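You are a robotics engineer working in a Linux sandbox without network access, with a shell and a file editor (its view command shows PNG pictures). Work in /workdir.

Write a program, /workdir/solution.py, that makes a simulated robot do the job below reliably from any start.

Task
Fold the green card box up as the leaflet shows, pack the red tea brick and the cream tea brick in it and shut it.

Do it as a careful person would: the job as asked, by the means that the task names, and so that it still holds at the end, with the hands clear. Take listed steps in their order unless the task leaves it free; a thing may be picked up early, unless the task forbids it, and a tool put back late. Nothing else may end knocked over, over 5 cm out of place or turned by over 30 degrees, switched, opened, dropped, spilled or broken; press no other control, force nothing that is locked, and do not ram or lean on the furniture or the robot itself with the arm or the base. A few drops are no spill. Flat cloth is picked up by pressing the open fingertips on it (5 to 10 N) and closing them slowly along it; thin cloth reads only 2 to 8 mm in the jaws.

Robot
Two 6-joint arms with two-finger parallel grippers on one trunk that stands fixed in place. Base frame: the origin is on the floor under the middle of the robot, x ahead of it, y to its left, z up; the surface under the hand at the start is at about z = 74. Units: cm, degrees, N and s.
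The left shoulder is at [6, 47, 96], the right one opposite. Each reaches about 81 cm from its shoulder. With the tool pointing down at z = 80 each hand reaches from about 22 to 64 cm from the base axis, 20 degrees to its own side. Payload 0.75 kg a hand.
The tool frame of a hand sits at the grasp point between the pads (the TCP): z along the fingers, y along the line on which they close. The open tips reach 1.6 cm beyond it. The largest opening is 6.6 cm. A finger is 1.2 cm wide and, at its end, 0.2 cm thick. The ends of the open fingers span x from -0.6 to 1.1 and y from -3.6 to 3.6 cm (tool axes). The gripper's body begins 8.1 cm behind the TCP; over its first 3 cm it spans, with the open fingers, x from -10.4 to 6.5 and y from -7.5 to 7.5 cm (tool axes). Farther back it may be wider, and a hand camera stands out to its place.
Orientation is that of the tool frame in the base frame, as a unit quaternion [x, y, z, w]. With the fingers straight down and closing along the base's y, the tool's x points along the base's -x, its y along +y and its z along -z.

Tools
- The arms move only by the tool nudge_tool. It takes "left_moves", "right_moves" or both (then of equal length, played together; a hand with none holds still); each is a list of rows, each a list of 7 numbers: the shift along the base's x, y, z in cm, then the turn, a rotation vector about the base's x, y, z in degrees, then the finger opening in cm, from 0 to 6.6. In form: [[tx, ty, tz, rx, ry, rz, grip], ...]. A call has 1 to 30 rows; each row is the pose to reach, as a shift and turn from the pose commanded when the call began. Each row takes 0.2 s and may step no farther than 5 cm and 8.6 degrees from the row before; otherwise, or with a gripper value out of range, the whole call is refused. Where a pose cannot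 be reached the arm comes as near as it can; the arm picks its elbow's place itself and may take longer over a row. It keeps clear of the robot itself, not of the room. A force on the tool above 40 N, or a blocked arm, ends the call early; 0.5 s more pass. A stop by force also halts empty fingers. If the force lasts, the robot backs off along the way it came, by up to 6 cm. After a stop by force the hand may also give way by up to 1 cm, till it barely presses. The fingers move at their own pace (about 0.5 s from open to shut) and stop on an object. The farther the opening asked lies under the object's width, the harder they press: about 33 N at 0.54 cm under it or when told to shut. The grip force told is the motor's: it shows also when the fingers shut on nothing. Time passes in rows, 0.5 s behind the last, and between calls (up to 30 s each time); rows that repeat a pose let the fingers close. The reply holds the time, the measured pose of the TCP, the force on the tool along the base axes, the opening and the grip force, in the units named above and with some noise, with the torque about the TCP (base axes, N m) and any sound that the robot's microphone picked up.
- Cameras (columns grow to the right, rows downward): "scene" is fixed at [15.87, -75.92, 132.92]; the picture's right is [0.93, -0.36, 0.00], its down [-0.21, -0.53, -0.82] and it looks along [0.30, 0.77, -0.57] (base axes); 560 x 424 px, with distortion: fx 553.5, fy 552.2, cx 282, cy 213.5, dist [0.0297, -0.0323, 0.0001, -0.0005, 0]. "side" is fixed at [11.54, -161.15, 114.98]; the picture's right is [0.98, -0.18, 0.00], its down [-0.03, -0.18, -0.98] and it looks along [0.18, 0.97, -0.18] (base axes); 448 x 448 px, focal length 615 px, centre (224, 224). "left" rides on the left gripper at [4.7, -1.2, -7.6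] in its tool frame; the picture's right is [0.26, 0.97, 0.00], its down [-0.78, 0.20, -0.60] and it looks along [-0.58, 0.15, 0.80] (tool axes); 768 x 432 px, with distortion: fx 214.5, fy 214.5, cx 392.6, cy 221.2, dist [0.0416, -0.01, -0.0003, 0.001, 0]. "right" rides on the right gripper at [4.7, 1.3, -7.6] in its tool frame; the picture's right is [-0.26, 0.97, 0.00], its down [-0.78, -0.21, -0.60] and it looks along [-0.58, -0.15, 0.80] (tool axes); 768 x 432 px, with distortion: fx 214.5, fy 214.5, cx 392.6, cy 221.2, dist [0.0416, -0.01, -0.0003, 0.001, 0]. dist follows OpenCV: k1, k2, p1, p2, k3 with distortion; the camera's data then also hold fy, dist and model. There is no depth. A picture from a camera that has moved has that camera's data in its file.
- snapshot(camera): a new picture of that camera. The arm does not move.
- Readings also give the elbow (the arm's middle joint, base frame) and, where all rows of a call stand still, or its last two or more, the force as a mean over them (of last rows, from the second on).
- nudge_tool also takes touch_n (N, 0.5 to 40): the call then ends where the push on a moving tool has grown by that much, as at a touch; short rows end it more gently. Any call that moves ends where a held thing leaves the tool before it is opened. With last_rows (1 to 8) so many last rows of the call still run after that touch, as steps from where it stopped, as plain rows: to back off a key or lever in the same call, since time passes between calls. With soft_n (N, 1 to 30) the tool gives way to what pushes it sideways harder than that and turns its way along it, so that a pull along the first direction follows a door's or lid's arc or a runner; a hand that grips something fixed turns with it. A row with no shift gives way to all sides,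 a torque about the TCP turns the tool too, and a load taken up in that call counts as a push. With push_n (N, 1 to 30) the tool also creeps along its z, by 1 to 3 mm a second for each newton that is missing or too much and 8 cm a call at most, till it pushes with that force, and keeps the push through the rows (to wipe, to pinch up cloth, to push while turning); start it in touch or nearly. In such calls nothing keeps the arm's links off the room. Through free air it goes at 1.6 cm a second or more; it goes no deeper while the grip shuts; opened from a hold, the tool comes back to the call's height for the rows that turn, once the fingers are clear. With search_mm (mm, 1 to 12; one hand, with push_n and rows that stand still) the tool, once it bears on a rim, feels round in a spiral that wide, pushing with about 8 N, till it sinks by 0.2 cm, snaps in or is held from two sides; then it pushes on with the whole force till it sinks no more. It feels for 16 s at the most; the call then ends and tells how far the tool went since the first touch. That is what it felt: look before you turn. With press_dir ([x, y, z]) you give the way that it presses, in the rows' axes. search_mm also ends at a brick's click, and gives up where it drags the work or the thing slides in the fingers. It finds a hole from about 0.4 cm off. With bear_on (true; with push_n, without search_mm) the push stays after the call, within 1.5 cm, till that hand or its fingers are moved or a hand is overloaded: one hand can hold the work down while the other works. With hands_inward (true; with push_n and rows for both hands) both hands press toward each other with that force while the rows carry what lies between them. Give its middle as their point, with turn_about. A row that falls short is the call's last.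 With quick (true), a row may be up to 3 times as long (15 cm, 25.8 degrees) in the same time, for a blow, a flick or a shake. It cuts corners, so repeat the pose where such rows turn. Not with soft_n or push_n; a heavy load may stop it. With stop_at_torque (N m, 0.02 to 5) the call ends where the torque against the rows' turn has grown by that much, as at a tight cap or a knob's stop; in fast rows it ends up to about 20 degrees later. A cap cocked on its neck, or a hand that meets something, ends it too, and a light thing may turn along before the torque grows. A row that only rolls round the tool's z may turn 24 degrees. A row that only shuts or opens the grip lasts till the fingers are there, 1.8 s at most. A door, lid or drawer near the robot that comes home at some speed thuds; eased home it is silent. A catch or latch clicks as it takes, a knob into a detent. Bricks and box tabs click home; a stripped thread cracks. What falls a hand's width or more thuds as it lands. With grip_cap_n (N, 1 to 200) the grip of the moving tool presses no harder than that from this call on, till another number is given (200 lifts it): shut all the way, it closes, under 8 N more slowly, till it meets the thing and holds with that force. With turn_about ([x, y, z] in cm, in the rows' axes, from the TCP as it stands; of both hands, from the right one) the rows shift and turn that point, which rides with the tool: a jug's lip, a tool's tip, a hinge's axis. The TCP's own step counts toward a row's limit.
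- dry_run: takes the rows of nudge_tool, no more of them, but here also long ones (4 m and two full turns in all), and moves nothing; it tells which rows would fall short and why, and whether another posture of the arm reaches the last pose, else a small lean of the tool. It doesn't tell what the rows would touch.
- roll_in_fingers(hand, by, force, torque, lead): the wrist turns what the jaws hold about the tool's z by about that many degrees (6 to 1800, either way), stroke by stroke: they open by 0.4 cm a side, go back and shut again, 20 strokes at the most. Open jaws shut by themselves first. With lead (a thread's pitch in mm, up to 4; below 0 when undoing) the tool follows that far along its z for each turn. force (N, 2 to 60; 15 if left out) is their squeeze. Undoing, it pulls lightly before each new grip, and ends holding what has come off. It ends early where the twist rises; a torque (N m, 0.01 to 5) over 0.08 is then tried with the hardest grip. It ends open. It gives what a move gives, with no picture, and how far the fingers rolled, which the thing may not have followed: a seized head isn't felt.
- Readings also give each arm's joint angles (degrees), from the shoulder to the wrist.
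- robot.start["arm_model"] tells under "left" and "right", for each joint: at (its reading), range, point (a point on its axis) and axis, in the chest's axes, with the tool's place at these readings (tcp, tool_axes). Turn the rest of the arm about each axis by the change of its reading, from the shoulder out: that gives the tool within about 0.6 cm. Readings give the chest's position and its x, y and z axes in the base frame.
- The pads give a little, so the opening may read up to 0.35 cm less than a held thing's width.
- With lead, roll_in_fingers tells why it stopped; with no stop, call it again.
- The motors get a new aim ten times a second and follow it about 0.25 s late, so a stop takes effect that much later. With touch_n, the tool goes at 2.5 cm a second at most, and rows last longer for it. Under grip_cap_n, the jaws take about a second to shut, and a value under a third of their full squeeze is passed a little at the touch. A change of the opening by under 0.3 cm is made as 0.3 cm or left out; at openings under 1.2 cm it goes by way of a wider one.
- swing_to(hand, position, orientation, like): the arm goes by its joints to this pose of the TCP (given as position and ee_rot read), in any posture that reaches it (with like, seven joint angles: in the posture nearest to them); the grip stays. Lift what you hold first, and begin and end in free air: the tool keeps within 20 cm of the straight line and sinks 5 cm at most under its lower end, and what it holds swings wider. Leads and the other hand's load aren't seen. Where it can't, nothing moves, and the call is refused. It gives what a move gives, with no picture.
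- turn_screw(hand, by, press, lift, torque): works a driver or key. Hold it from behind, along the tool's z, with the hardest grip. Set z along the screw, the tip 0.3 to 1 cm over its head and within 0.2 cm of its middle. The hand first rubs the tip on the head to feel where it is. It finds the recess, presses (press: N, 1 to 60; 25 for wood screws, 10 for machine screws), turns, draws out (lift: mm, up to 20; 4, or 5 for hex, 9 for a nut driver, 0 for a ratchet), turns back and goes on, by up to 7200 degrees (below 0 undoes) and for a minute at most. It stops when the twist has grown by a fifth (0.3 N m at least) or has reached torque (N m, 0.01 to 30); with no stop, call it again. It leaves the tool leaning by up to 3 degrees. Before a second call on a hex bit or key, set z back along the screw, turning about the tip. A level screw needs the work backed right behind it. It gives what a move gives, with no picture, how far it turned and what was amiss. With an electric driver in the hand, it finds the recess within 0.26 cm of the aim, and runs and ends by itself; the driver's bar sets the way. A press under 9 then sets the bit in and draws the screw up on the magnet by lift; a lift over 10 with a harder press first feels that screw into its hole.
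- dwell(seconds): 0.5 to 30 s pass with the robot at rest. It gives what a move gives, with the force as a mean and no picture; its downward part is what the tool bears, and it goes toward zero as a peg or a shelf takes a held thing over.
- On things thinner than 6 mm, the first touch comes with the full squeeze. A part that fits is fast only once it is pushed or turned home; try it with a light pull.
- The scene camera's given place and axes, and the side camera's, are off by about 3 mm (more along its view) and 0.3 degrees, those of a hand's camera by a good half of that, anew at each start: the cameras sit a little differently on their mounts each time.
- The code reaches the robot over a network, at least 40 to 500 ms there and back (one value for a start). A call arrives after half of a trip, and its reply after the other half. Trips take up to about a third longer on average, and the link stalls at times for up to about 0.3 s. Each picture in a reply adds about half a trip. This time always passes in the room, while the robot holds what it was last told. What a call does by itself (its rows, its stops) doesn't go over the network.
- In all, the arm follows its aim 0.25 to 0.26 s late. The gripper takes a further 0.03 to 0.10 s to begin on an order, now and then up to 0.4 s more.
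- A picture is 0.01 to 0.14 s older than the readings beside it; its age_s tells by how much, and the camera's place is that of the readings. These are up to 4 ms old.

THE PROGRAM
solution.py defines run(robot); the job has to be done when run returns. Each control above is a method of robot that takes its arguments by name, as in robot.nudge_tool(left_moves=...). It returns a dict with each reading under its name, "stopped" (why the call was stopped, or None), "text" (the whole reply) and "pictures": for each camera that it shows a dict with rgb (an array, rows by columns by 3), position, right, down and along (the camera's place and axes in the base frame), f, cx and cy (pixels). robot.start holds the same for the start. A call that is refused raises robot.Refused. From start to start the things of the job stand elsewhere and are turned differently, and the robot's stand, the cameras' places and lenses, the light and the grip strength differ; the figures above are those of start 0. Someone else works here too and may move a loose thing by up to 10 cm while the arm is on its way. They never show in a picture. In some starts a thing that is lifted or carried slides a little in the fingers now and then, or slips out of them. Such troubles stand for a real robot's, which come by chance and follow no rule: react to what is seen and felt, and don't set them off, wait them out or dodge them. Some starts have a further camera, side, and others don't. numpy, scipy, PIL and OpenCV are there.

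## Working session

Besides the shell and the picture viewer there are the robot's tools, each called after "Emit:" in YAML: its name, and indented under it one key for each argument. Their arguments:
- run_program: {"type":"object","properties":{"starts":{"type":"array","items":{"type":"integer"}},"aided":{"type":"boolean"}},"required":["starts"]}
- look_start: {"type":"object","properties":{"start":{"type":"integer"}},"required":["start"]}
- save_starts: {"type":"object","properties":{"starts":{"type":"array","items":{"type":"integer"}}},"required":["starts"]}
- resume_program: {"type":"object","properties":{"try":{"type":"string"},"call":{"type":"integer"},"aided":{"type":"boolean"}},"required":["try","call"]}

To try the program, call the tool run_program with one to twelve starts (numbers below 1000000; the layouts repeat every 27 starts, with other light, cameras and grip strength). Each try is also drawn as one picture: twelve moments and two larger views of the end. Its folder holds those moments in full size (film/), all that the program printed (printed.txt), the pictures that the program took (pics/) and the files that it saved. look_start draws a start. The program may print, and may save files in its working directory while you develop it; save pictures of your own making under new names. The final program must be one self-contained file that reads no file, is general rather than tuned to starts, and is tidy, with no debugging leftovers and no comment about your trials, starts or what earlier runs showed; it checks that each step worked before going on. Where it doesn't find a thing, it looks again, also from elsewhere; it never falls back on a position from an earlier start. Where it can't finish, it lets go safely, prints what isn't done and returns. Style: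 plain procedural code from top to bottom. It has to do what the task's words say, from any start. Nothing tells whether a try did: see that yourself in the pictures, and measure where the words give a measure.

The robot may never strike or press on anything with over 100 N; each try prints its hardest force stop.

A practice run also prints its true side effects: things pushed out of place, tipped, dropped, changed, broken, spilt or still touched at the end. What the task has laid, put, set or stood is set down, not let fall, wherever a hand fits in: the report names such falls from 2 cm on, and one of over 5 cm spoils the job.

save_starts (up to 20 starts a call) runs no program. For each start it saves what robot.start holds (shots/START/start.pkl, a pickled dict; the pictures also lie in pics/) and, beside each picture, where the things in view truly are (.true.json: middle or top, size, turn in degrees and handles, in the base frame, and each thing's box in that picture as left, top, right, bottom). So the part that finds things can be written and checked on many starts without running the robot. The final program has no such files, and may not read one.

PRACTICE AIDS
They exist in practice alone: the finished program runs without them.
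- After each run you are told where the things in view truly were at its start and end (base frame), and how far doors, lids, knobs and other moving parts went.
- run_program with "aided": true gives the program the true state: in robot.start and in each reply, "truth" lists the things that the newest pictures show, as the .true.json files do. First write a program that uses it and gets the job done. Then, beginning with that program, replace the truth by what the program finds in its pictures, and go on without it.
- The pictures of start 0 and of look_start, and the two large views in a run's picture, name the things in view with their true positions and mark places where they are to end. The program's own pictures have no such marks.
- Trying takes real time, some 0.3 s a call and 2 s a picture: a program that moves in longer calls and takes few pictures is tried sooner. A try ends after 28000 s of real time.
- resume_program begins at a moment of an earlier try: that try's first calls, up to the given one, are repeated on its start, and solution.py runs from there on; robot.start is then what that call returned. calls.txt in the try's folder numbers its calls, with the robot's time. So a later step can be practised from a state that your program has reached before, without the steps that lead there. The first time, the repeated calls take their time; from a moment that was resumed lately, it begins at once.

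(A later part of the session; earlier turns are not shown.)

```bash
cd /workdir; cat src/40_see.py src/50_moves.py
```

```text
# ---------------------------------------------------------------- seeing

# the outline of a fingertip in tool axes, from the inner face of the finger
FINGERTIP = np.array([(1.2, 0.75, 0.0), (0.9, 0.0, 1.6), (-0.13, 0.0, 1.6), (-0.58, 0.1, 0.0)])


def take(name):
    picture = NOW['robot'].snapshot(camera=name)['pictures'][name]
    return make_view(name, picture)


def make_view(name, picture):
    """A picture with its camera's data and with the arms' readings."""
    left, _, right = np.linalg.svd(np.column_stack([picture['right'], picture['down'], picture['along']]))
    smooth = cv2.GaussianBlur(picture['rgb'].astype('f4'), (0, 0), 0.7)
    green = (smooth[..., 1] - 0.5 * (smooth[..., 0] + smooth[..., 2])) / (smooth[..., 1] + 12)
    view = dict(name=name, rgb=picture['rgb'], green=green, place=np.array(picture['position'], float), axes=left @ right,
                focal=np.array([picture['f'], picture.get('fy', picture['f'])]), middle=np.array([picture['cx'], picture['cy']]),
                dist=picture.get('dist', np.zeros(5)), joints={hand: read_joints(hand) for hand in HANDS},
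                opening=NOW['reply'].get(name + '_grip_width'))
    view['hidden'] = robot_mask(view)
    return view


def camera_pose(view, state):
    """The camera's true place and axes, and how it moves with each unknown (turn in rad, shift at the origin)."""
    name, place, M = view['name'], view['place'], view['axes']
    moves = np.zeros((6, len(state)))
    if name in HANDS:
        p0, M0 = chain(name, view['joints'][name])[:2]
        p1, M1, axis, point = chain(name, view['joints'][name] + state[OFFSET[name]])
        place, M = p1 + M1 @ M0.T @ (place - p0), M1 @ M0.T @ M
        moves[:, OFFSET[name]] = np.vstack([axis.T, np.cross(point, axis).T]) * RAD
    mount = state[MOUNT[name]]
    moves[:, MOUNT[name]] = np.block([[np.zeros((3, 3)), M * RAD], [M, np.cross(place, M.T).T * RAD]])
    if len(state) > len(X):
        moves[:, len(X):] = moves[:, MOUNT[name]]
        mount = mount + state[len(X):]
    return place + M @ mount[:3], M @ turn(mount[3:]), moves


def project(view, camera, points):
    d = (points - camera[0]) @ camera[1]
    x, y = d[..., 0] / np.maximum(d[..., 2], 1e-3), d[..., 1] / np.maximum(d[..., 2], 1e-3)
    k1, k2, p1, p2, k3 = view['dist']
    r2 = np.minimum(x * x + y * y, 4.6)
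    bulge = 1 + k1 * r2 + k2 * r2 ** 2 + k3 * r2 ** 3
    return view['middle'] + view['focal'] * np.stack([x * bulge + 2 * p1 * x * y + p2 * (r2 + 2 * x * x),
                                                      y * bulge + p1 * (r2 + 2 * y * y) + 2 * p2 * x * y], -1)


def block(xs, ys, zs):
    return [(x, y, z) for x in xs for y in ys for z in zs]


def hand_hulls(grip):
    """Corners of convex pieces that hold the fingers and the gripper's body, in tool axes."""
    hulls = []
    for side in (1, -1):
        cuts = [block(xs, side * (grip / 2 + np.array(ys)), [z]) for z, xs, ys in (
            (1.5, (-0.15, 1.05), (-0.08, 0.15)), (-4.0, (-1.3, 2.3), (0.15, 2.2)),
            (-5.2, (-1.5, 3.05), (0.15, 2.6)), (-8.3, (-1.6, 3.05), (0.2, 2.7)))]
        hulls += [cuts[0] + cuts[1], cuts[1] + cuts[2] + cuts[3]]
    hulls += [block((-3.0, 3.0), (-7.5, 7.5), (-8.1, -11.0)), block((-3.0, 3.0), (-4.0, 4.0), (-11.0, -20.0)),
              block((-10.4, -3.0), (-2.5, 2.5), (-8.6, -14.5)), block((3.0, 6.5), (-2.8, 2.8), (-7.4, -12.0))]
    return [np.array(hull) for hull in hulls]


def robot_mask(view):
    """Where the robot's own parts may be in the picture."""
    camera, hulls = camera_pose(view, X), [np.array(block((-15, PLATE[0]), (-58, 58), (78, PLATE[1])))]
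    for hand in HANDS:
        p, M, _, point = chain(hand, view['joints'][hand] + X[OFFSET[hand]])
        pieces = [p + hull @ M.T for hull in hand_hulls(opening(hand))]
        cube = np.array(block(*[(-3.0, 3.0)] * 3))
        links = [np.vstack([a + cube, b + cube]) for a, b in (point[1:3], point[2:4])]
        hulls += pieces[:4] if hand == view['name'] else pieces + links
    mask = np.zeros(view['green'].shape, 'u1')
    for hull in hulls:
        i, j = np.triu_indices(len(hull), 1)
        f = np.linspace(0, 1, 7)[:, None, None]
        points = (hull[i] * (1 - f) + hull[j] * f).reshape(-1, 3)
        points = points[(points - camera[0]) @ camera[1][:, 2] > 0.3]
        if len(points) > 2:
            cv2.fillConvexPoly(mask, cv2.convexHull(np.clip(project(view, camera, points), -3000, 3000).astype('i4')), 1)
    return cv2.dilate(mask, np.ones((9, 9), 'u1'))


def in_sight(view, camera, points):
    """Pixels of some points, and which of them lie in the picture clear of the robot."""
    pixels = project(view, camera, points)
    seen = ((points - camera[0]) @ camera[1][:, 2] > 1.5) & (pixels > 3).all(1)
    seen &= (pixels < np.array(view['green'].shape[::-1]) - 4).all(1)
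    seen[seen] = view['hidden'][pixels[seen, 1].astype(int), pixels[seen, 0].astype(int)] == 0
    return pixels, seen


def edges_in_view(view, state, panels):
    """Where the green of some panels should end in a picture: panel, pixel, normal, and its change with each unknown."""
    camera, frames = camera_pose(view, state), panel_frames(state)
    points = outline_points(state)
    pixels, seen = in_sight(view, camera, points)
    behind = camera[0] + (points - camera[0]) * (camera[0][2] - TABLE) / np.maximum(camera[0][2] - points[:, 2:], 0.1)
    index = np.flatnonzero(seen & panels[EDGE_PANEL] & (on_table(behind) > 0.5))
    panel, points, pixels = EDGE_PANEL[index], points[index], pixels[index]
    rays, run = points - camera[0], np.einsum('nij,nj->ni', frames[0][panel], EDGE_RUN[index])
    slope = (project(view, camera, points[:, None] + 0.01 * np.eye(3)) - pixels[:, None]) / 0.01
    normal = np.einsum('ni,nij->nj', run, slope)[:, ::-1] * [-1, 1]
    normal /= np.linalg.norm(normal, axis=1, keepdims=True) + 1e-9
    pull = np.einsum('nij,nj->ni', slope, normal)
    pixel_aside = pull / (pull ** 2).sum(1, keepdims=True)
    far, green = (part.reshape(2, -1) for part in
                  cast(frames, camera[0], np.vstack([rays - 0.3 * pixel_aside, rays + 0.3 * pixel_aside])))
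    way = green[0].astype(int) - green[1]
    seen = (way != 0) & (far.max(0) > 0.985)
    wide = 1.5 * (way[:, None] * pixel_aside)[seen]
    green = cast(frames, camera[0], np.vstack([rays[seen] - wide, rays[seen] + wide]))[1].reshape(2, -1)
    seen[seen] = green[0] & ~green[1]
    moves = -camera[2]
    moves[3:5, :2] = np.eye(2)
    moves[:, 2] = np.r_[EZ, np.cross(frames[1][0], EZ)] * RAD
    for name, own, shift in list(zip(NAMES, *frames))[1:]:
        axis = own @ [*PANELS[name][2], 0]
        moves[:, ANGLE[name]] = np.r_[axis, np.cross(shift + own @ [*PANELS[name][1], 0], axis)] * RAD
    pull = (pull * way[:, None])[seen]
    change = np.hstack([np.cross(points[seen], pull), pull]) @ moves
    change[:, 3:17] *= MOVED_BY[panel[seen]]
    return panel[seen], pixels[seen], (normal * way[:, None])[seen], change


def find_edges(view, pixels, normal, reach):
    """How far along each normal the green ends, and whether it does so within reach."""
    step = 0.5 if reach.max() < 12 else 1.0
    k = round(1.5 / step)
    along = np.arange(-reach.max() - 2.5, reach.max() + 2.6, step)
    line = (pixels[:, None] + along[None, :, None] * normal[:, None]).astype('f4')
    green = cv2.remap(view['green'], line[..., 0], line[..., 1], cv2.INTER_LINEAR, borderMode=cv2.BORDER_REPLICATE)
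    hidden = cv2.remap(view['hidden'], line[..., 0], line[..., 1], cv2.INTER_NEAREST, borderValue=1) > 0
    fall, along = green[:, :-2 * k] - green[:, 2 * k:], along[k:-k]
    fall[hidden[:, :-2 * k] | hidden[:, 2 * k:]] = 0
    peak = (fall >= np.roll(fall, 1, 1)) & (fall > np.roll(fall, -1, 1)) & (fall > 0.05) & (green[:, :-2 * k] > 0.075)
    score = np.where(peak & (np.abs(along) <= reach[:, None]), np.minimum(fall, 0.125), 0)
    score *= np.exp(-0.7 * (along / reach[:, None]) ** 2)
    best, rows = np.clip(score.argmax(1), 1, len(along) - 2), np.arange(len(pixels))
    a, b, c = fall[rows, best - 1], fall[rows, best], fall[rows, best + 1]
    return along[best] + step * np.clip(0.5 * (a - c) / np.minimum(a - 2 * b + c, -1e-6), -0.5, 0.5), score[rows, best] > 0


def robust_step(change, offset, found, spread, weight, moved):
    """The step that explains the offsets best, heeding stray ones little, and how much is known after it."""
    step = np.zeros(len(weight))
    for _ in range(4):
        trust = found / (1 + ((offset - change @ step) / spread) ** 2) ** 2 / (2 * spread) ** 2
        info = change.T @ (trust[:, None] * change) + weight
        step = np.linalg.solve(info, change.T @ (trust * offset) - weight @ moved)
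    return step, info


def fit(view, guess, panels, doubts):
    """Fits some panels' edges to a picture, seeking them as widely as the doubts ask.

    Gives the state, its covariance, and for each panel how many edge points were met and how many sought."""
    prior = np.r_[X, np.zeros(6)]
    cov = np.diag(np.r_[np.zeros(len(X)), [0.03] * 3, [0.08] * 3] ** 2)
    cov[:len(X), :len(X)] = COV
    weight = np.linalg.inv(cov)
    state, info = np.r_[guess, np.zeros(6)], weight
    for share in (1, 0.6, 0.35, 0.2, 0.1, 0, 0):
        panel, pixels, normal, change = edges_in_view(view, state, panels)
        if len(panel) < 10:
            return guess, COV, np.zeros(len(NAMES)), np.ones(len(NAMES))
        known = change[:, :len(X)]
        reach = np.clip(2.2 * share * np.sqrt(((known @ doubts) * known).sum(1)), 3, 50)
        offset, found = find_edges(view, pixels, normal, reach)
        step, info = robust_step(change, offset, found, np.maximum(reach / 4, 0.6), weight, state - prior)
        state = state + step
    met = found & (np.abs(offset - change @ step) < 1.2)
    return (state[:len(X)], np.linalg.inv(info)[:len(X), :len(X)],
            np.bincount(panel[met], minlength=len(NAMES)), np.bincount(panel, minlength=len(NAMES)))


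def scan(view, state, k, others):
    """The angle of the k-th crease that fits a picture best, while some other creases are in doubt too."""
    spread = np.sqrt(np.diag(COV)[3:17])
    angles = np.arange(max(X[3 + k] - 3 * spread[k], 0), min(X[3 + k] + 3 * spread[k], 125), 2.5)
    state, scores = state.copy(), []
    for angle in angles:
        state[3 + k] = angle
        _, pixels, normal, change = edges_in_view(view, state, MOVED_BY[:, k])
        reach = np.minimum(2.5 + np.abs(change[:, 3 + k]) + np.abs(change[:, 3:17]) @ (spread * others), 30)
        offset, found = find_edges(view, pixels, normal, reach) if len(pixels) else (0, 0)
        scores.append(np.sum(found * (1.5 - (offset / reach) ** 2) - 0.5) - 2 * ((angle - X[3 + k]) / spread[k]) ** 2)
    return angles[np.argmax(scores)] if scores else X[3 + k]


def match(view, guess, doubts):
    """Fits the panels whose place is known well, and then finds the others, from the base outward."""
    loose = np.diag(COV)[3:17] > 6 ** 2
    scale = np.ones(len(X))
    scale[3:17][loose] = 5 / np.sqrt(np.diag(doubts)[3:17][loose])
    doubts = doubts * scale * scale[:, None]
    result = fit(view, guess, ~MOVED_BY[:, loose].any(1), doubts)
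    if loose.any():
        state = result[0].copy()
        for k in np.flatnonzero(loose):
            loose[k] = False
            state[3 + k] = scan(view, state, k, loose)
        result = fit(view, state, np.ones(len(NAMES), bool), doubts * 0.5)
    return result


def merit(result):
    return 1.5 * result[2].sum() - 0.5 * result[3].sum()


def accept(result):
    good = result[2].sum() > max(0.55 * result[3].sum(), 25)
    if good:
        X[:], COV[:] = result[0], (result[1] + result[1].T) / 2
        NOW['unmet'] = [name for name, met, sought in zip(NAMES, *result[2:]) if name != 'base' and met < 0.35 * sought - 4]
    NOW['fit'] = result[2], result[3]  # dev
    return good


def update(view, tries=5):
    """Improves what is known by a picture, if the model fits it."""
    chance, spread, results = np.random.default_rng(0), np.linalg.cholesky(COV), []
    for k in range(tries):
        guess = X + (spread @ chance.normal(size=len(X)) if k else 0)
        guess[3:17] = X[3:17]
        results.append(match(view, guess, COV))
        if results[-1][2].sum() > 0.8 * results[-1][3].sum():
            break
    return accept(max(results, key=merit))


def sight_fingertips(view):
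    """Learns how a hand's camera sits on its mount from the outline of the open fingertips in a picture."""
    hand, mount = view['name'], MOUNT[view['name']]
    dark = dict(green=0.5 - cv2.GaussianBlur(view['rgb'].mean(2).astype('f4'), (0, 0), 0.7) / 510, hidden=0 * view['hidden'])
    p, M = chain(hand, view['joints'][hand] + X[OFFSET[hand]])[:2]
    f = np.linspace(0.2, 0.8, 6)[:, None, None]
    corners = np.array([(FINGERTIP + EY * view['opening'] / 2) * [1, side, 1] for side in (1, -1)])
    points = p + np.vstack([ends[:-1] * (1 - f) + ends[1:] * f for ends in corners]).reshape(-1, 3) @ M.T
    run = np.vstack([np.diff(ends, axis=0) * side + 0 * f for ends, side in zip(corners, (1, -1))]).reshape(-1, 3) @ M.T
    state, weight = X.copy(), np.linalg.inv(COV)
    for reach in (12, 7, 4, 3):
        camera = camera_pose(view, state)
        pixels = project(view, camera, points)
        slope = (project(view, camera, points[:, None] + 0.01 * np.eye(3)) - pixels[:, None]) / 0.01
        normal = np.einsum('ni,nij->nj', run, slope)[:, ::-1] * [-1, 1]
        normal /= np.linalg.norm(normal, axis=1, keepdims=True)
        pull, change = np.einsum('nij,nj->ni', slope, normal), np.zeros((len(points), len(X)))
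        change[:, mount] = -np.hstack([np.cross(points, pull), pull]) @ camera[2][:, mount]
        offset, found = find_edges(dark, pixels, normal, np.full(len(points), float(reach)))
        step, info = robust_step(change, offset, found, reach / 4, weight, state - X)
        state = state + step
    if (found & (np.abs(offset - change @ step) < 1)).mean() > 0.7:
        X[:], COV[:] = state, np.linalg.inv((info + info.T) / 2)


def doubt(index, by):
    """Allows for a change in part of the state."""
    index = np.arange(len(X))[index]
    COV[index, index] += np.square(by)


# ---------------------------------------------------------------- finding things on the table

CELL = 0.5


def level_cells(middle, half, height, cell=CELL):
    steps = np.arange(-half, half + cell / 2, cell)
    x, y = np.meshgrid(middle[0] + steps, middle[1] + steps)
    return np.stack([x, y, np.full_like(x, height)], -1)


def from_above(view, image, cells):
    """A picture laid onto level cells, and which of these it shows."""
    pixels, seen = in_sight(view, camera_pose(view, X), cells.reshape(-1, 3))
    pixels = pixels.reshape(*cells.shape[:2], 2).astype('f4')
    return cv2.remap(image, pixels[..., 0], pixels[..., 1], cv2.INTER_LINEAR), seen.reshape(cells.shape[:2])


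def matches(image, cells, pattern, angles):
    """For each angle the best fit of a pattern, turned about its middle, to an image on cells: score, x, y, angle."""
    half, rows = len(pattern) // 2, []
    for angle in angles:
        turned = cv2.warpAffine(pattern, cv2.getRotationMatrix2D((half, half), -float(angle), 1), pattern.shape)
        _, score, _, (column, row) = cv2.minMaxLoc(cv2.matchTemplate(image, turned, cv2.TM_CCORR))
        rows.append([score, *cells[row + half, column + half, :2], angle])
    return np.array(rows)


def find_box(view, distance, angle):
    """Seeks the box's outline in a picture, up to some distance and angle from where it is thought to be."""
    eye, near, wide = camera_pose(view, X)[0], level_cells(X, 32, TABLE), level_cells(X, 32 + distance, TABLE)
    shape = np.isfinite(cast(panel_frames(X), eye, near.reshape(-1, 3) - eye)[0]).reshape(near.shape[:2]).astype('f4')
    green, seen = from_above(view, np.clip((view['green'] - 0.13) / 0.06, -1, 1) * (view['rgb'].max(2) > 45), wide)
    found = matches((green * seen).astype('f4'), wide, shape - cv2.GaussianBlur(shape, (0, 0), 3),
                    np.arange(-angle, angle, 3))
    peaks = found[found[:, 0] >= maximum_filter1d(found[:, 0], 9)]
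    before, results = (X.copy(), COV.copy()), []
    COV[:3], COV[:, :3] = 0, 0
    doubt(slice(0, 3), (1.5, 1.5, 3))
    for _, x, y, change in peaks[np.argsort(-peaks[:, 0])][:3]:
        X[:3] = x, y, wrap(before[0][2] + change)
        results.append(match(view, X, COV))
    X[:], COV[:] = before
    return accept(max(results, key=merit))
# ---------------------------------------------------------------- getting about and looking

EYE, SIGHT = np.array([4.7, 0.0, -7.6]), np.array([-0.34, 0.0, 0.94])  # a hand's camera and its clearest view
DETOURS = ((0, 0), (4, 0), (9, 2), (15, 5), (6, 12), (14, 22))  # up, and back toward the shoulder


def own_way(hand, p):
    """The azimuth from a hand's shoulder to a place."""
    d = p - ARM[hand]['shoulder']
    return np.arctan2(d[1], d[0]) / RAD


def travel(hand, p, M, grip):
    """Goes through free air by the joints, with a detour where the straight way is tighter than its ends."""
    card, start, goal, best = raised_card(), aimed(hand), (p, M, grip), (-np.inf, None)
    enough = np.minimum(np.minimum(gaps(hand, start, card), gaps(hand, goal, card)), 1.5) - 0.3
    for detours in sorted(itertools.product(DETOURS, DETOURS), key=np.sum):
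        stops = [joints(hand, p + EZ * up - heading(own_way(hand, p)) * back, M)
                 for (p, M, _), (up, back) in zip((start, start, goal, goal), ((0, 0), *detours, (0, 0)))]
        stops[0], stops[1:3] = ARM[hand]['aim'] + X[OFFSET[hand]], np.clip(stops[1:3], JOINT_LOW, JOINT_HIGH)
        path = [q for a, b in zip(stops, stops[1:])
                for q in np.linspace(a, b, 1 + int(np.ceil((np.abs(b - a) / [3, 3, 4, 7, 7, 8]).max())))[1:]] or stops[-1:]
        grips = np.linspace(start[2], grip, len(path) + 1)[1:]
        spare = np.inf
        for q, width in zip(path, grips):
            spare = min(spare, (gaps(hand, (*chain(hand, q)[:2], width), card) - enough).min())
            if spare < best[0]:
                break
        else:
            best = spare, list(zip(path, grips))
        if best[0] >= 0:
            break
    if best[0] < 0: print(f'tight travel {hand} {best[0]:.1f}')  # dev
    ARM[hand]['trim'] = np.zeros(6)
    run_joints(hand, best[1], push=(0, 0, 0))
    recall_command(hand)


def park(hand):
    p = np.array([30, 32 if hand == 'left' else -32, TABLE + 27])
    pose = p, leaning(own_way(hand, p), 0), 6.6
    if not is_at(hand, pose):
        travel(hand, *pose)


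def let_go(hand):
    """Stops pushing, opens the fingers a little and draws them back into free air."""
    p, M, grip = aimed(hand)
    if gaps(hand, (p, M, grip), raised_card())[4:].min() < 0:
        go(hand, grip=min(opening(hand) + 1.2, 6.6), push=(0, 0, 0), grip_cap_n=200)
        shift(hand, EZ * 2 - M[:, 2] * 5)


def viewpoints(hand, target, distance=22):
    """Poses from which a hand's camera sees a place, each from another side."""
    card = raised_card()
    for skew, roll, usual in ((0, 0, 0), (-25, 80, 20), (25, -80, 20), (0, 150, 20), (0, -150, 20)):
        for tilt, far in sorted(itertools.product(range(-20, 46, 5), (0, 4, 9)), key=lambda way: abs(way[0] - usual) + 3 * way[1]):
            M = leaning(own_way(hand, target) + skew, tilt, roll)
            pose = target - M @ (EYE + SIGHT * (distance + far)), M, 6.6
            if margin(hand, [pose]) > 3 and gaps(hand, pose, card).min() > 1:
                yield pose
                break


def expect(angles, spread=25):
    """Notes at about which angles some creases should now be."""
    for name in angles:
        k = ANGLE[name]
        X[k], COV[k], COV[:, k] = angles[name], 0, 0
        COV[k, k] = spread ** 2


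def unknown():
    return [name for name in ANGLE if COV[ANGLE[name], ANGLE[name]] > 6 ** 2]


def springy():
    """The creases that are bent and free to move."""
    return {name for name in ANGLE if X[ANGLE[name]] > 3} - NOW['locked']


def look(hand, here=True):
    """Finds the box and the creases in doubt with a hand's camera: from where it is, then from other sides."""
    doubt(slice(0, 3), (0.4, 0.4, 1.2))
    doubt(OFFSET[hand], 0.1)
    doubt([ANGLE[name] for name in springy()], 1.5)
    middles = [on_panel(name, np.mean(PANELS[name][3], 0))[0] for name in unknown()]
    doubted, seen = set(), False
    for pose in itertools.chain([None] * here, viewpoints(hand, np.mean(middles or [at(0, 0, 0)], 0))):
        if pose:
            travel(hand, *pose)
        view = take(hand)
        found = update(view) or (pose is not None and find_box(view, 14, 45))
        report(hand, found)  # dev
        if found:
            unmet = set(NOW['unmet']) & springy() - doubted
            expect({name: X[ANGLE[name]] for name in unmet}, 15)
            doubted, seen = doubted | unmet, True
            if not unknown():
                return
    if not seen:
        raise GiveUp('the box is not to be seen')


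def is_at(hand, pose):
    p, M, _ = aimed(hand)
    return np.linalg.norm(p - pose[0]) < 1.5 and np.linalg.norm(turn_of(M @ pose[1].T)) < 5


def approach(hand, pose_for):
    """Goes to a pose that is given by the box's place, and checks that place from there."""
    if not is_at(hand, pose_for()):
        travel(hand, *pose_for())
        before = X[:3].copy()
        look(hand)
        if apart(X[:3], before) > 3:
            raise Jam('the box has been moved')
    if not is_at(hand, pose_for()):
        travel(hand, *pose_for())


def till(done, step, tries, what, find=None):
    """Repeats a step till it has worked; after a move that ended early the hands let go and look anew."""
    for _ in range(tries):
        if done():
            return
        try:
            step()
        except Jam as jam:
            print('JAM', NOW['robot'].n, what, jam)  # dev
            back_off()
            look('left', False)
            if find:
                find()
    if not done():
        raise GiveUp(what)


def back_off():
    for move in (let_go, park):
        for hand in HANDS:
            with contextlib.suppress(Jam):
                move(hand)


def overview():
    """Pictures of the whole table, from both hands and from the fixed camera."""
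    views = []
    park('right')
    for hand, side in zip(HANDS, (-1, 1)):
        for azimuth in (62 * side, 40 * side):
            travel(hand, ARM[hand]['shoulder'] + heading(azimuth) * 36 + EZ * 6, leaning(azimuth, 10), 6.6)
            views.append(take(hand))
        park(hand)
    return [take('scene')] + views


def survey():
    """Finds the card, the table's edge, the leaflet and the bricks, and learns how far off the arms' readings are."""
    views = overview()
    for view in views[1:]:
        sight_fingertips(view)
    X[:3] = USUAL
    if not any(find_box(view, 25, 180) for view in views):
        raise GiveUp('the card is not to be seen')
    for view in views:
        doubt(slice(0, 3), 0.3)
        update(view)
    for hand in HANDS[::-1]:
        map_table(views)
        find_leaflet(views)
        for pose in itertools.islice(viewpoints(hand, at(-4, 0, 0)), 3):
            travel(hand, *pose)
            view = take(hand)
            found = update(view) or find_box(view, 14, 45)
            report(hand, found)  # dev
        park(hand)
    for colour in ('red', 'cream'):
        seek_brick(colour, views)
```

```bash
cd /workdir; cat src/45_room.py src/60_fold.py src/62_ears.py
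```

```text
# ---------------------------------------------------------------- keeping clear

PLATE = np.array([17.0, 83.0])  # how far ahead and how high the robot's own stand reaches
BODY = np.array([[(-1.5, -4.0, -8.1), (3.0, 4.0, -4.5)], [(-3.0, -7.5, -11.0), (3.0, 7.5, -8.1)],
                 [(-3.0, -4.0, -23.0), (3.0, 4.0, -11.0)], [(-10.4, -2.5, -14.5), (-3.0, 2.5, -8.6)],
                 [(3.0, -2.8, -12.0), (6.5, 2.8, -7.4)]])
BODY_POINTS = np.array([point for low, high in BODY for point in block(*np.linspace(low, high, 3).T)])
SHUT_FINGERS = np.array([[(-0.5, -1.0, -1.0), (1.4, 1.0, 0.5)], [(-1.0, -1.8, -3.0), (2.1, 1.8, -1.0)],
                         [(-1.4, -2.5, -8.1), (3.0, 2.5, -3.0)]])
TIP = np.array([0.35, 0.0, 1.74])  # the fingers' ends in tool axes, when shut
BRICK = np.array([9.0, 4.4, 1.7])


def other(hand):
    return HANDS[1 - HANDS.index(hand)]


def tip_of(side, grip):
    """The end of one finger's inner face, in tool axes."""
    return TIP + EY * side * grip / 2


def tips(way):
    return np.array([p + M @ tip_of(side, grip) for p, M, grip in way for side in (1, -1)])


def gap_to_hand(pose, points, fingers=True):
    """How far the nearest of some points is from a gripper's body, or from that and its fingers."""
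    boxes = np.vstack([BODY, SHUT_FINGERS + np.outer((-1, 1), EY) * pose[2] / 2]) if fingers else BODY
    local = ((points - pose[0]) @ pose[1])[:, None]
    return np.linalg.norm(local - np.clip(local, boxes[:, 0], boxes[:, 1]), axis=2).min(initial=99)


def gap_to_brick(brick, points):
    """How far the nearest of some points is from a brick on the table."""
    local = np.abs((points - [*brick[:2], TABLE]) @ turn(EZ * brick[2]))
    return np.linalg.norm(np.maximum(local - BRICK * [0.5, 0.5, 1], 0), axis=1).min()


def gap_to_things(points, but=None):
    """How far the nearest of some points is from the leaflet and the bricks."""
    return min([gap_to_leaflet(points).min()] + [gap_to_brick(BRICKS[colour], points) for colour in BRICKS if colour != but])


def raised_card(angles=()):
    """Points along the edges of the card that stand up from the table, with some creases at other angles."""
    points = outline_points(state_with(angles))[::3]
    return points[points[:, 2] > TABLE + 1]


def forearm(hand, pose):
    return np.linspace(*chain(hand, joints(hand, *pose[:2]))[3][2:4], 7)


def gap_between(hand, pose, other_pose):
    """How far apart the two arms are."""
    poses = {hand: pose, other(hand): other_pose}
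    bodies = [np.vstack([poses[name][0] + BODY_POINTS @ poses[name][1].T, tips([poses[name]])]) for name in HANDS]
    links = [forearm(name, poses[name]) for name in HANDS]
    return min(np.linalg.norm(links[0][:, None] - links[1], axis=2).min() - 7,
               *(min(gap_to_hand(poses[name], bodies[1 - k], False), gap_to_hand(poses[name], links[1 - k], False) - 3.5)
                 for k, name in enumerate(HANDS)))


def gaps_to_fixtures(way):
    """What a way has to spare toward the robot's stand, the table and the leaflet."""
    points = np.vstack([p + BODY_POINTS @ M.T for p, M, _ in way])
    return [np.linalg.norm(np.maximum(points[:, ::2] - PLATE, 0), axis=1).min() - 2.2, points[:, 2].min() - TABLE - 0.8,
            gap_to_leaflet(np.vstack([points, tips(way)])).min() - 1.5]


def room(hand, way, other_way=()):
    """What a way of (place, axes, opening) has to spare, in cm or in pairs of degrees; below 0 it will not do."""
    spare = [margin(hand, way) / 2, *gaps_to_fixtures(way)]
    if min(spare) > 0:
        spare += [gap_between(hand, pose, other_pose) - 2.5 for pose in way for other_pose in other_way]
    return min(spare)


def gaps(hand, pose, card):
    """What a pose in free air has to spare toward each kind of thing."""
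    return np.array([*gaps_to_fixtures([pose]), gap_between(hand, pose, aimed(other(hand))) - 2.5,
                     gap_to_hand(pose, card) - 1.5, tips([pose])[:, 2].min() - TABLE - 3])
# ---------------------------------------------------------------- folding panels that lie on the table

# panel: the middle of its crease, the way out to its edge, its width
STRIPS = {'flap': ((-23.8, 0), (-1, 0), 3.2), 'inner': ((11.36, 0), (1, 0), 4.39)}
for tag, sign in SIGN.items():
    STRIPS['side' + tag] = ((0, sign * 7.65), (0, sign), 4.15)
    STRIPS['wing' + tag] = ((-18.4, sign * 7.2), (0, sign), 3.35)
MOST_LEAN = 42


def slope(name):
    """The angle between a panel and the table."""
    return sum(X[ANGLE[part]] for part in (('front', 'top', 'inner') if name == 'inner' else (name,)))


def across(out, lean, style):
    """Tool axes with the jaws across a crease. The fingers lean inward, and tilt along the crease as the style says."""
    (cos, sin), (flip, tilt) = ray(lean), style
    opens = out * cos + EZ * sin
    return turn(opens * tilt) @ axes(out * sin - EZ * cos, flip * opens)


def corner(style):
    """How much lower than the middle of a tilted fingertip its corner lies."""
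    return 0.5 * abs(np.sin(style[1] * RAD))


def straddle(name, style, inset, lean, grip, lift=0.0):
    """Tool pose with one fingertip on the card inside a crease and the other, leaning up from it, outside."""
    (u, v), out, _ = STRIPS[name]
    out = toward(*out, 0)
    M = across(out, lean, style)
    height = CARD + lift + 0.2 * max(np.sin(lean * RAD), 0)
    return at(u, v, height) - out * inset - M @ tip_of(-style[0], grip) - across(out, lean, (1, 0))[:, 2] * corner(style), M, grip


def astride(name, style, angle, radius, grip):
    """Tool pose with the fingers on either face of a panel, their tips at a radius from its crease."""
    (u, v), out, _ = STRIPS[name]
    out, (cos, sin) = toward(*out, 0), ray(angle)
    M = across(out, angle - 90, style)
    return at(u, v, CARD / 2) + (out * cos + EZ * sin) * (radius + corner(style)) - M @ TIP, M, grip


def best_style(hand, way_for):
    """The way round of the jaws and the least tilt that leave a way room enough: that room, and the style."""
    best = None
    for tilt in (0, 10, -10, 18, -18, 25, -25, 32, -32):
        for flip in (1, -1):
            spare = min(room(hand, way_for((flip, tilt))), 1.5) - 0.02 * abs(tilt)
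            best = (spare, (flip, tilt)) if best is None or spare > best[0] else best
        if best[0] > 1.3 - 0.02 * abs(tilt):
            break
    return best


def fingertip(hand, side):
    p, M = tool(hand)
    return p + M @ tip_of(side, opening(hand))


def feel_flat_edge(hand, name, style, inset, grip):
    """Rolls on the outer fingertip, which stands on the table, till the inner one lands. Gives that lean."""
    lean, lowest = -(CARD / grip) / RAD - 3, np.inf
    for _ in range(9):
        ARM[hand]['spot'] = tip_of(0, grip)
        go(hand, *straddle(name, style, inset, lean, grip, -CARD - grip * np.sin(lean * RAD)), push=-EZ * 6)
        height = fingertip(hand, style[0])[2]
        if height > lowest + 0.025:
            break
        lean, lowest = lean + 1, min(lowest, height)
    return lean - max(height - lowest, 0) / grip / RAD


def prise(hand, name, style):
    """Grips from the card inside the crease to the panel's edge, and turns the hand up about the inner fingertip."""
    (u, v), out, width = STRIPS[name]
    out, rest, flip = toward(*out, 0), slope(name), style[0]
    flat = rest < 4
    inset = min(5.8 - width * np.cos(rest * RAD), 1.2 + rest / 16, 2.4)
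    lean, span = -5.5 if flat else -1, inset + width * np.cos(rest * RAD)
    go(hand, *straddle(name, style, inset, lean, span + 0.7, width * np.sin(rest * RAD) + 0.9), pace=2.0)
    settle(hand)
    if flat:
        lean = feel_flat_edge(hand, name, style, inset, span + 0.7)
    ARM[hand]['spot'] = tip_of(-flip, span)
    go(hand, *straddle(name, style, inset, lean, span + 0.7), push=-EZ * 3, rest=0)
    go(hand, push=-EZ * 16, rest=0)
    lean -= 0.45
    go(hand, *straddle(name, style, inset, lean, span - 0.2)[:2], width - 1.4, push=-EZ * 17 - out * 3,
       grip_cap_n=14 if rest < 20 else 12)
    caught=(opening(hand), round(float(fingertip(hand,flip)[2]-fingertip(hand,-flip)[2]),2))  # dev
    follow(hand, [(*straddle(name, style, inset, lean + (MOST_LEAN - lean) * f, span - 0.2 + (width - span) * f)[:2], None)
                  for f in np.linspace(0, 1, 10)[1:]], spin=6)
    note(hand, f'prise {name} rest {rest:.0f} a {inset:.1f} lean {lean:.1f} span {span:.2f} got {caught}->{opening(hand)} f {NOW["reply"][hand+"_finger_force"]}', name)  # dev
    inset = (at(u, v, 0) - fingertip(hand, -flip)) @ out
    follow(hand, [straddle(name, style, inset, lean, grip) for lean, grip in
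                  zip(np.linspace(MOST_LEAN, 30, 5), np.linspace(opening(hand), 6.2, 5))],
           push=-EZ * 5, grip_cap_n=200, rest=0)
    follow(hand, [straddle(name, style, inset, 30, 6.2, 0.5)], push=(0, 0, 0), rest=0)
    follow(hand, [straddle(name, style, inset, 30, 6.2, 5), over(name, style)], pace=2.0, spin=7)


def over(name, style):
    return straddle(name, style, 3.0, 0, 6.6, 6)


def bending(name, style, inset, angle):
    """Tool pose with one fingertip planted inside a crease and the other on the panel's outer face."""
    radius, (cos, sin) = 0.62 * min(STRIPS[name][2], inset), ray(angle)
    span, height = inset + radius * cos + sin * CARD / 2, radius * sin - (1 + cos) * CARD / 2
    return straddle(name, style, inset, np.arctan2(height, span) / RAD, min(np.hypot(span, height), 6.6))


def bend(hand, name, style, goal):
    """Turns a raised panel on about its crease, well past upright, since it springs back."""
    rest, width = slope(name), STRIPS[name][2]
    inset = min(width + 0.6, 5.9 - width * np.cos(rest * RAD))
    go(hand, *straddle(name, style, inset, 5, 6.6, 4), pace=2.0)
    settle(hand, 0.2)
    ARM[hand]['spot'] = tip_of(-style[0], 4)
    go(hand, *straddle(name, style, inset, 5, 6.6), push=-EZ * 3, rest=0)
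    go(hand, push=-EZ * 14, rest=0)
    follow(hand, [bending(name, style, inset, angle) for angle in np.linspace(rest, goal, 14)], push=-EZ * 18, rest=3)
    note(hand, f'bend {name} rest {rest:.0f} g {opening(hand)} f {NOW["reply"][hand+"_finger_force"]} tips {local(fingertip(hand,-style[0]))} {local(fingertip(hand,style[0]))} want {goal}', name)  # dev
    NOW['robot'].dwell(seconds=10)
    follow(hand, [bending(name, style, inset, angle) for angle in np.linspace(goal, 0.6 * goal - 5, 6)[1:]]
           + [straddle(name, style, inset, 12, 6.6)], push=-EZ * 5, rest=0)
    go(hand, *straddle(name, style, inset, 12, 6.6, 0.5), push=(0, 0, 0), rest=0)
    follow(hand, [straddle(name, style, inset, 12, 6.6, 4.5), over(name, style)], pace=2.0, spin=7)


def strip_way(name, style):
    return [straddle(name, style, inset, lean, 5) for inset, lean in ((1.2, -5), (1.2, 20), (2.7, MOST_LEAN), (4.2, 30))]


def plan_strip(name):
    """The room there is for folding a panel up, and the style and the hand that have most."""
    (u, v), out, width = STRIPS[name]
    landing = at(u, v, 0) + np.outer((-4.5, width + 1.2), toward(*out, 0))
    ground = min(on_table(landing).min(), gap_to_things(landing[1:]) - 1)
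    if ground < 0:
        return ground, None, None
    plans = [(*best_style(hand, lambda style: strip_way(name, style)), hand) for hand in HANDS]
    spare, style, hand = max(plans, key=lambda plan: plan[0])
    return min(spare - 0.015 * abs(style[1]), ground + 0.5), style, hand


def work_strip(name, goal):
    """Lifts a panel, or bends it on to a goal once it stands high enough for that."""
    arrange(lambda: plan_strip(name)[0], LID_POSE if hangs_on(name, 'lid') else (40, 13, -50))
    _, style, hand = plan_strip(name)
    park(other(hand))
    approach(hand, lambda: over(name, style))
    rest = slope(name)
    try:
        if rest < 36:
            prise(hand, name, style)
        else:
            NOW['bends'] += 1
            bend(hand, name, style, goal)
    finally:
        expect({name: 30 if rest < 36 else 0.55 * goal})
    look(hand)


def fold_strip(name, goal, enough):
    """Bends a panel up to a goal, so that it springs back to about enough; each further bend gains less."""
    NOW['bends'] = 0
    till(lambda: slope(name) >= enough + 3 - 3 * NOW['bends'], lambda: work_strip(name, goal), 14, f'the {name} is not up')


def fold_sides():
    for name in sorted(('side+', 'side-'), key=lambda name: -plan_strip(name)[0]):
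        fold_strip(name, 150, 78)
# ---------------------------------------------------------------- holding the card down, folding the ears

PIN_SPOTS = {'right': [(13.5, 0), (14, -5.5), (14, 5.5), (9, -4), (2, -1)],
             'left': [(-2, 0), (-9, 0), (-14, 0), (-14, 5), (-20, 0)]}


def pinning(hand, u, v, tilt, roll):
    """Tool pose with the shut fingertips on a spot of the card."""
    M = leaning(own_way(hand, at(u, v, 0)), tilt, roll)
    return at(u, v, CARD + 0.5 * np.sin(tilt * RAD) * abs(np.cos(roll * RAD))) - M @ TIP, M, 0.0


def plan_pin(hand, spots, other_way):
    """The room a hand has for pressing on one of some spots while the other works, and what gives its pose there."""
    best, card = (-np.inf, None), raised_card()
    for k, (u, v) in enumerate(spots):
        for tilt, roll in itertools.product(range(0, 43, 6), (0, 155, -155, 90, -90)):
            pose_for = functools.partial(pinning, hand, u, v, tilt, roll)
            pose = pose_for()
            most = min(1.5, margin(hand, [pose, drawn_back(pose, 6)]) / 2 - 1, on_table(at(u, v, 0)) - 1)
            most -= 0.1 * k + 0.005 * tilt
            if most > best[0]:
                spare = min(most, room(hand, [pose], other_way), 3 * gap_to_hand(pose, card) - 1)
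                best = (spare, pose_for) if spare > best[0] else best
    return best


def drawn_back(pose, back, up=0.0):
    p, M, grip = pose
    return p - M[:, 2] * back + EZ * up, M, grip


def pin(hand, pose_for, force):
    approach(hand, lambda: drawn_back(pose_for(), 3, 6))
    ARM[hand]['spot'] = TIP
    follow(hand, [drawn_back(pose_for(), 3, 2), drawn_back(pose_for(), 0, 0.5)], pace=2.0, rest=0)
    go(hand, *pose_for(), push=-EZ * force)


def unpin(hand):
    go(hand, push=(0, 0, 0), rest=0)
    go(hand, *drawn_back(aimed(hand), 4, 6), pace=2.0)


def pinching(name, spot, along, flip, grip, angles, back=0.0):
    """Tool pose with the fingers on either face of a panel; spot and along are given on the flat blank."""
    place, own = on_panel(name, spot, angles)
    M = axes(own @ [*along, 0], flip * own[:, 2])
    return place - M @ (TIP + EZ * back), M, grip


def on_ear(name, style, angle, grip, back=0.0):
    (u, v), (flip, lean) = PANELS[name][1], style
    along = ray(lean)[::-1] * np.sign([u, -v])
    return pinching(name, (u + 3.0 * np.sign(u), 10.0 * np.sign(v)), along, flip, grip, {name: angle}, back)


def plan_ear(name):
    """Which hand folds an ear, how, and where the other one holds the card down; first comes the room it has."""
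    plans = []
    for hand in HANDS:
        for style in [(flip, lean) for lean in (0, 8, -8, 16, -16) for flip in (1, -1)]:
            way = [on_ear(name, style, angle, 0) for angle in range(0, 151, 30)] + [on_ear(name, style, 0, 0, 5)]
            plans.append((min(room(hand, way), 2) - 0.02 * abs(style[1]), hand, style, way))
    plans = sorted(plans, key=lambda plan: -plan[0])[:3]
    for k, (spare, hand, style, way) in enumerate(plans):
        pin_spare, pose_for = plan_pin(other(hand), PIN_SPOTS[other(hand)], way) if spare > 0 else (spare, None)
        plans[k] = min(spare, pin_spare), hand, style, pose_for
    return max(plans, key=lambda plan: plan[0])


def roll_ear(hand, name, style, goal):
    """Pinches an ear from above and rolls it round its crease."""
    rest = X[ANGLE[name]]
    go(hand, *on_ear(name, style, rest, 2.4, 2.2))
    settle(hand, 0.2)
    go(hand, *on_ear(name, style, rest, 2.4))
    go(hand, grip=0)
    caught=opening(hand)  # dev
    follow(hand, [on_ear(name, style, angle, 0) for angle in np.linspace(rest, goal, 20)[1:]], spin=8, rest=4)
    note(hand, f'ear {name} got {caught}->{opening(hand)} want {goal}', name)  # dev
    NOW['robot'].dwell(seconds=10)
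    back = 0.62 * goal - 3
    follow(hand, [on_ear(name, style, angle, 0) for angle in np.linspace(goal, back, 9)[1:]], spin=8, rest=0)
    go(hand, grip=2.4)
    go(hand, *on_ear(name, style, back, 2.4, 5), pace=2.0)


def work_ear(name):
    arrange(lambda: plan_ear(name)[0], (40, 13, -50))
    _, hand, style, pose_for = plan_ear(name)
    park(hand)
    pin(other(hand), pose_for, 16)
    approach(hand, lambda: on_ear(name, style, X[ANGLE[name]], 2.4, 5))
    try:
        roll_ear(hand, name, style, 147)
    finally:
        expect({name: 75}, 28)
    NOW['bends'] += 1
    unpin(other(hand))
    look(hand)


def fold_ears():
    for name in ('front ear+', 'back ear+', 'back ear-', 'front ear-'):
        NOW['bends'] = 0
        till(lambda: X[ANGLE[name]] >= 83 - 2 * NOW['bends'], lambda: work_ear(name), 5, f'the {name} is not in')
```

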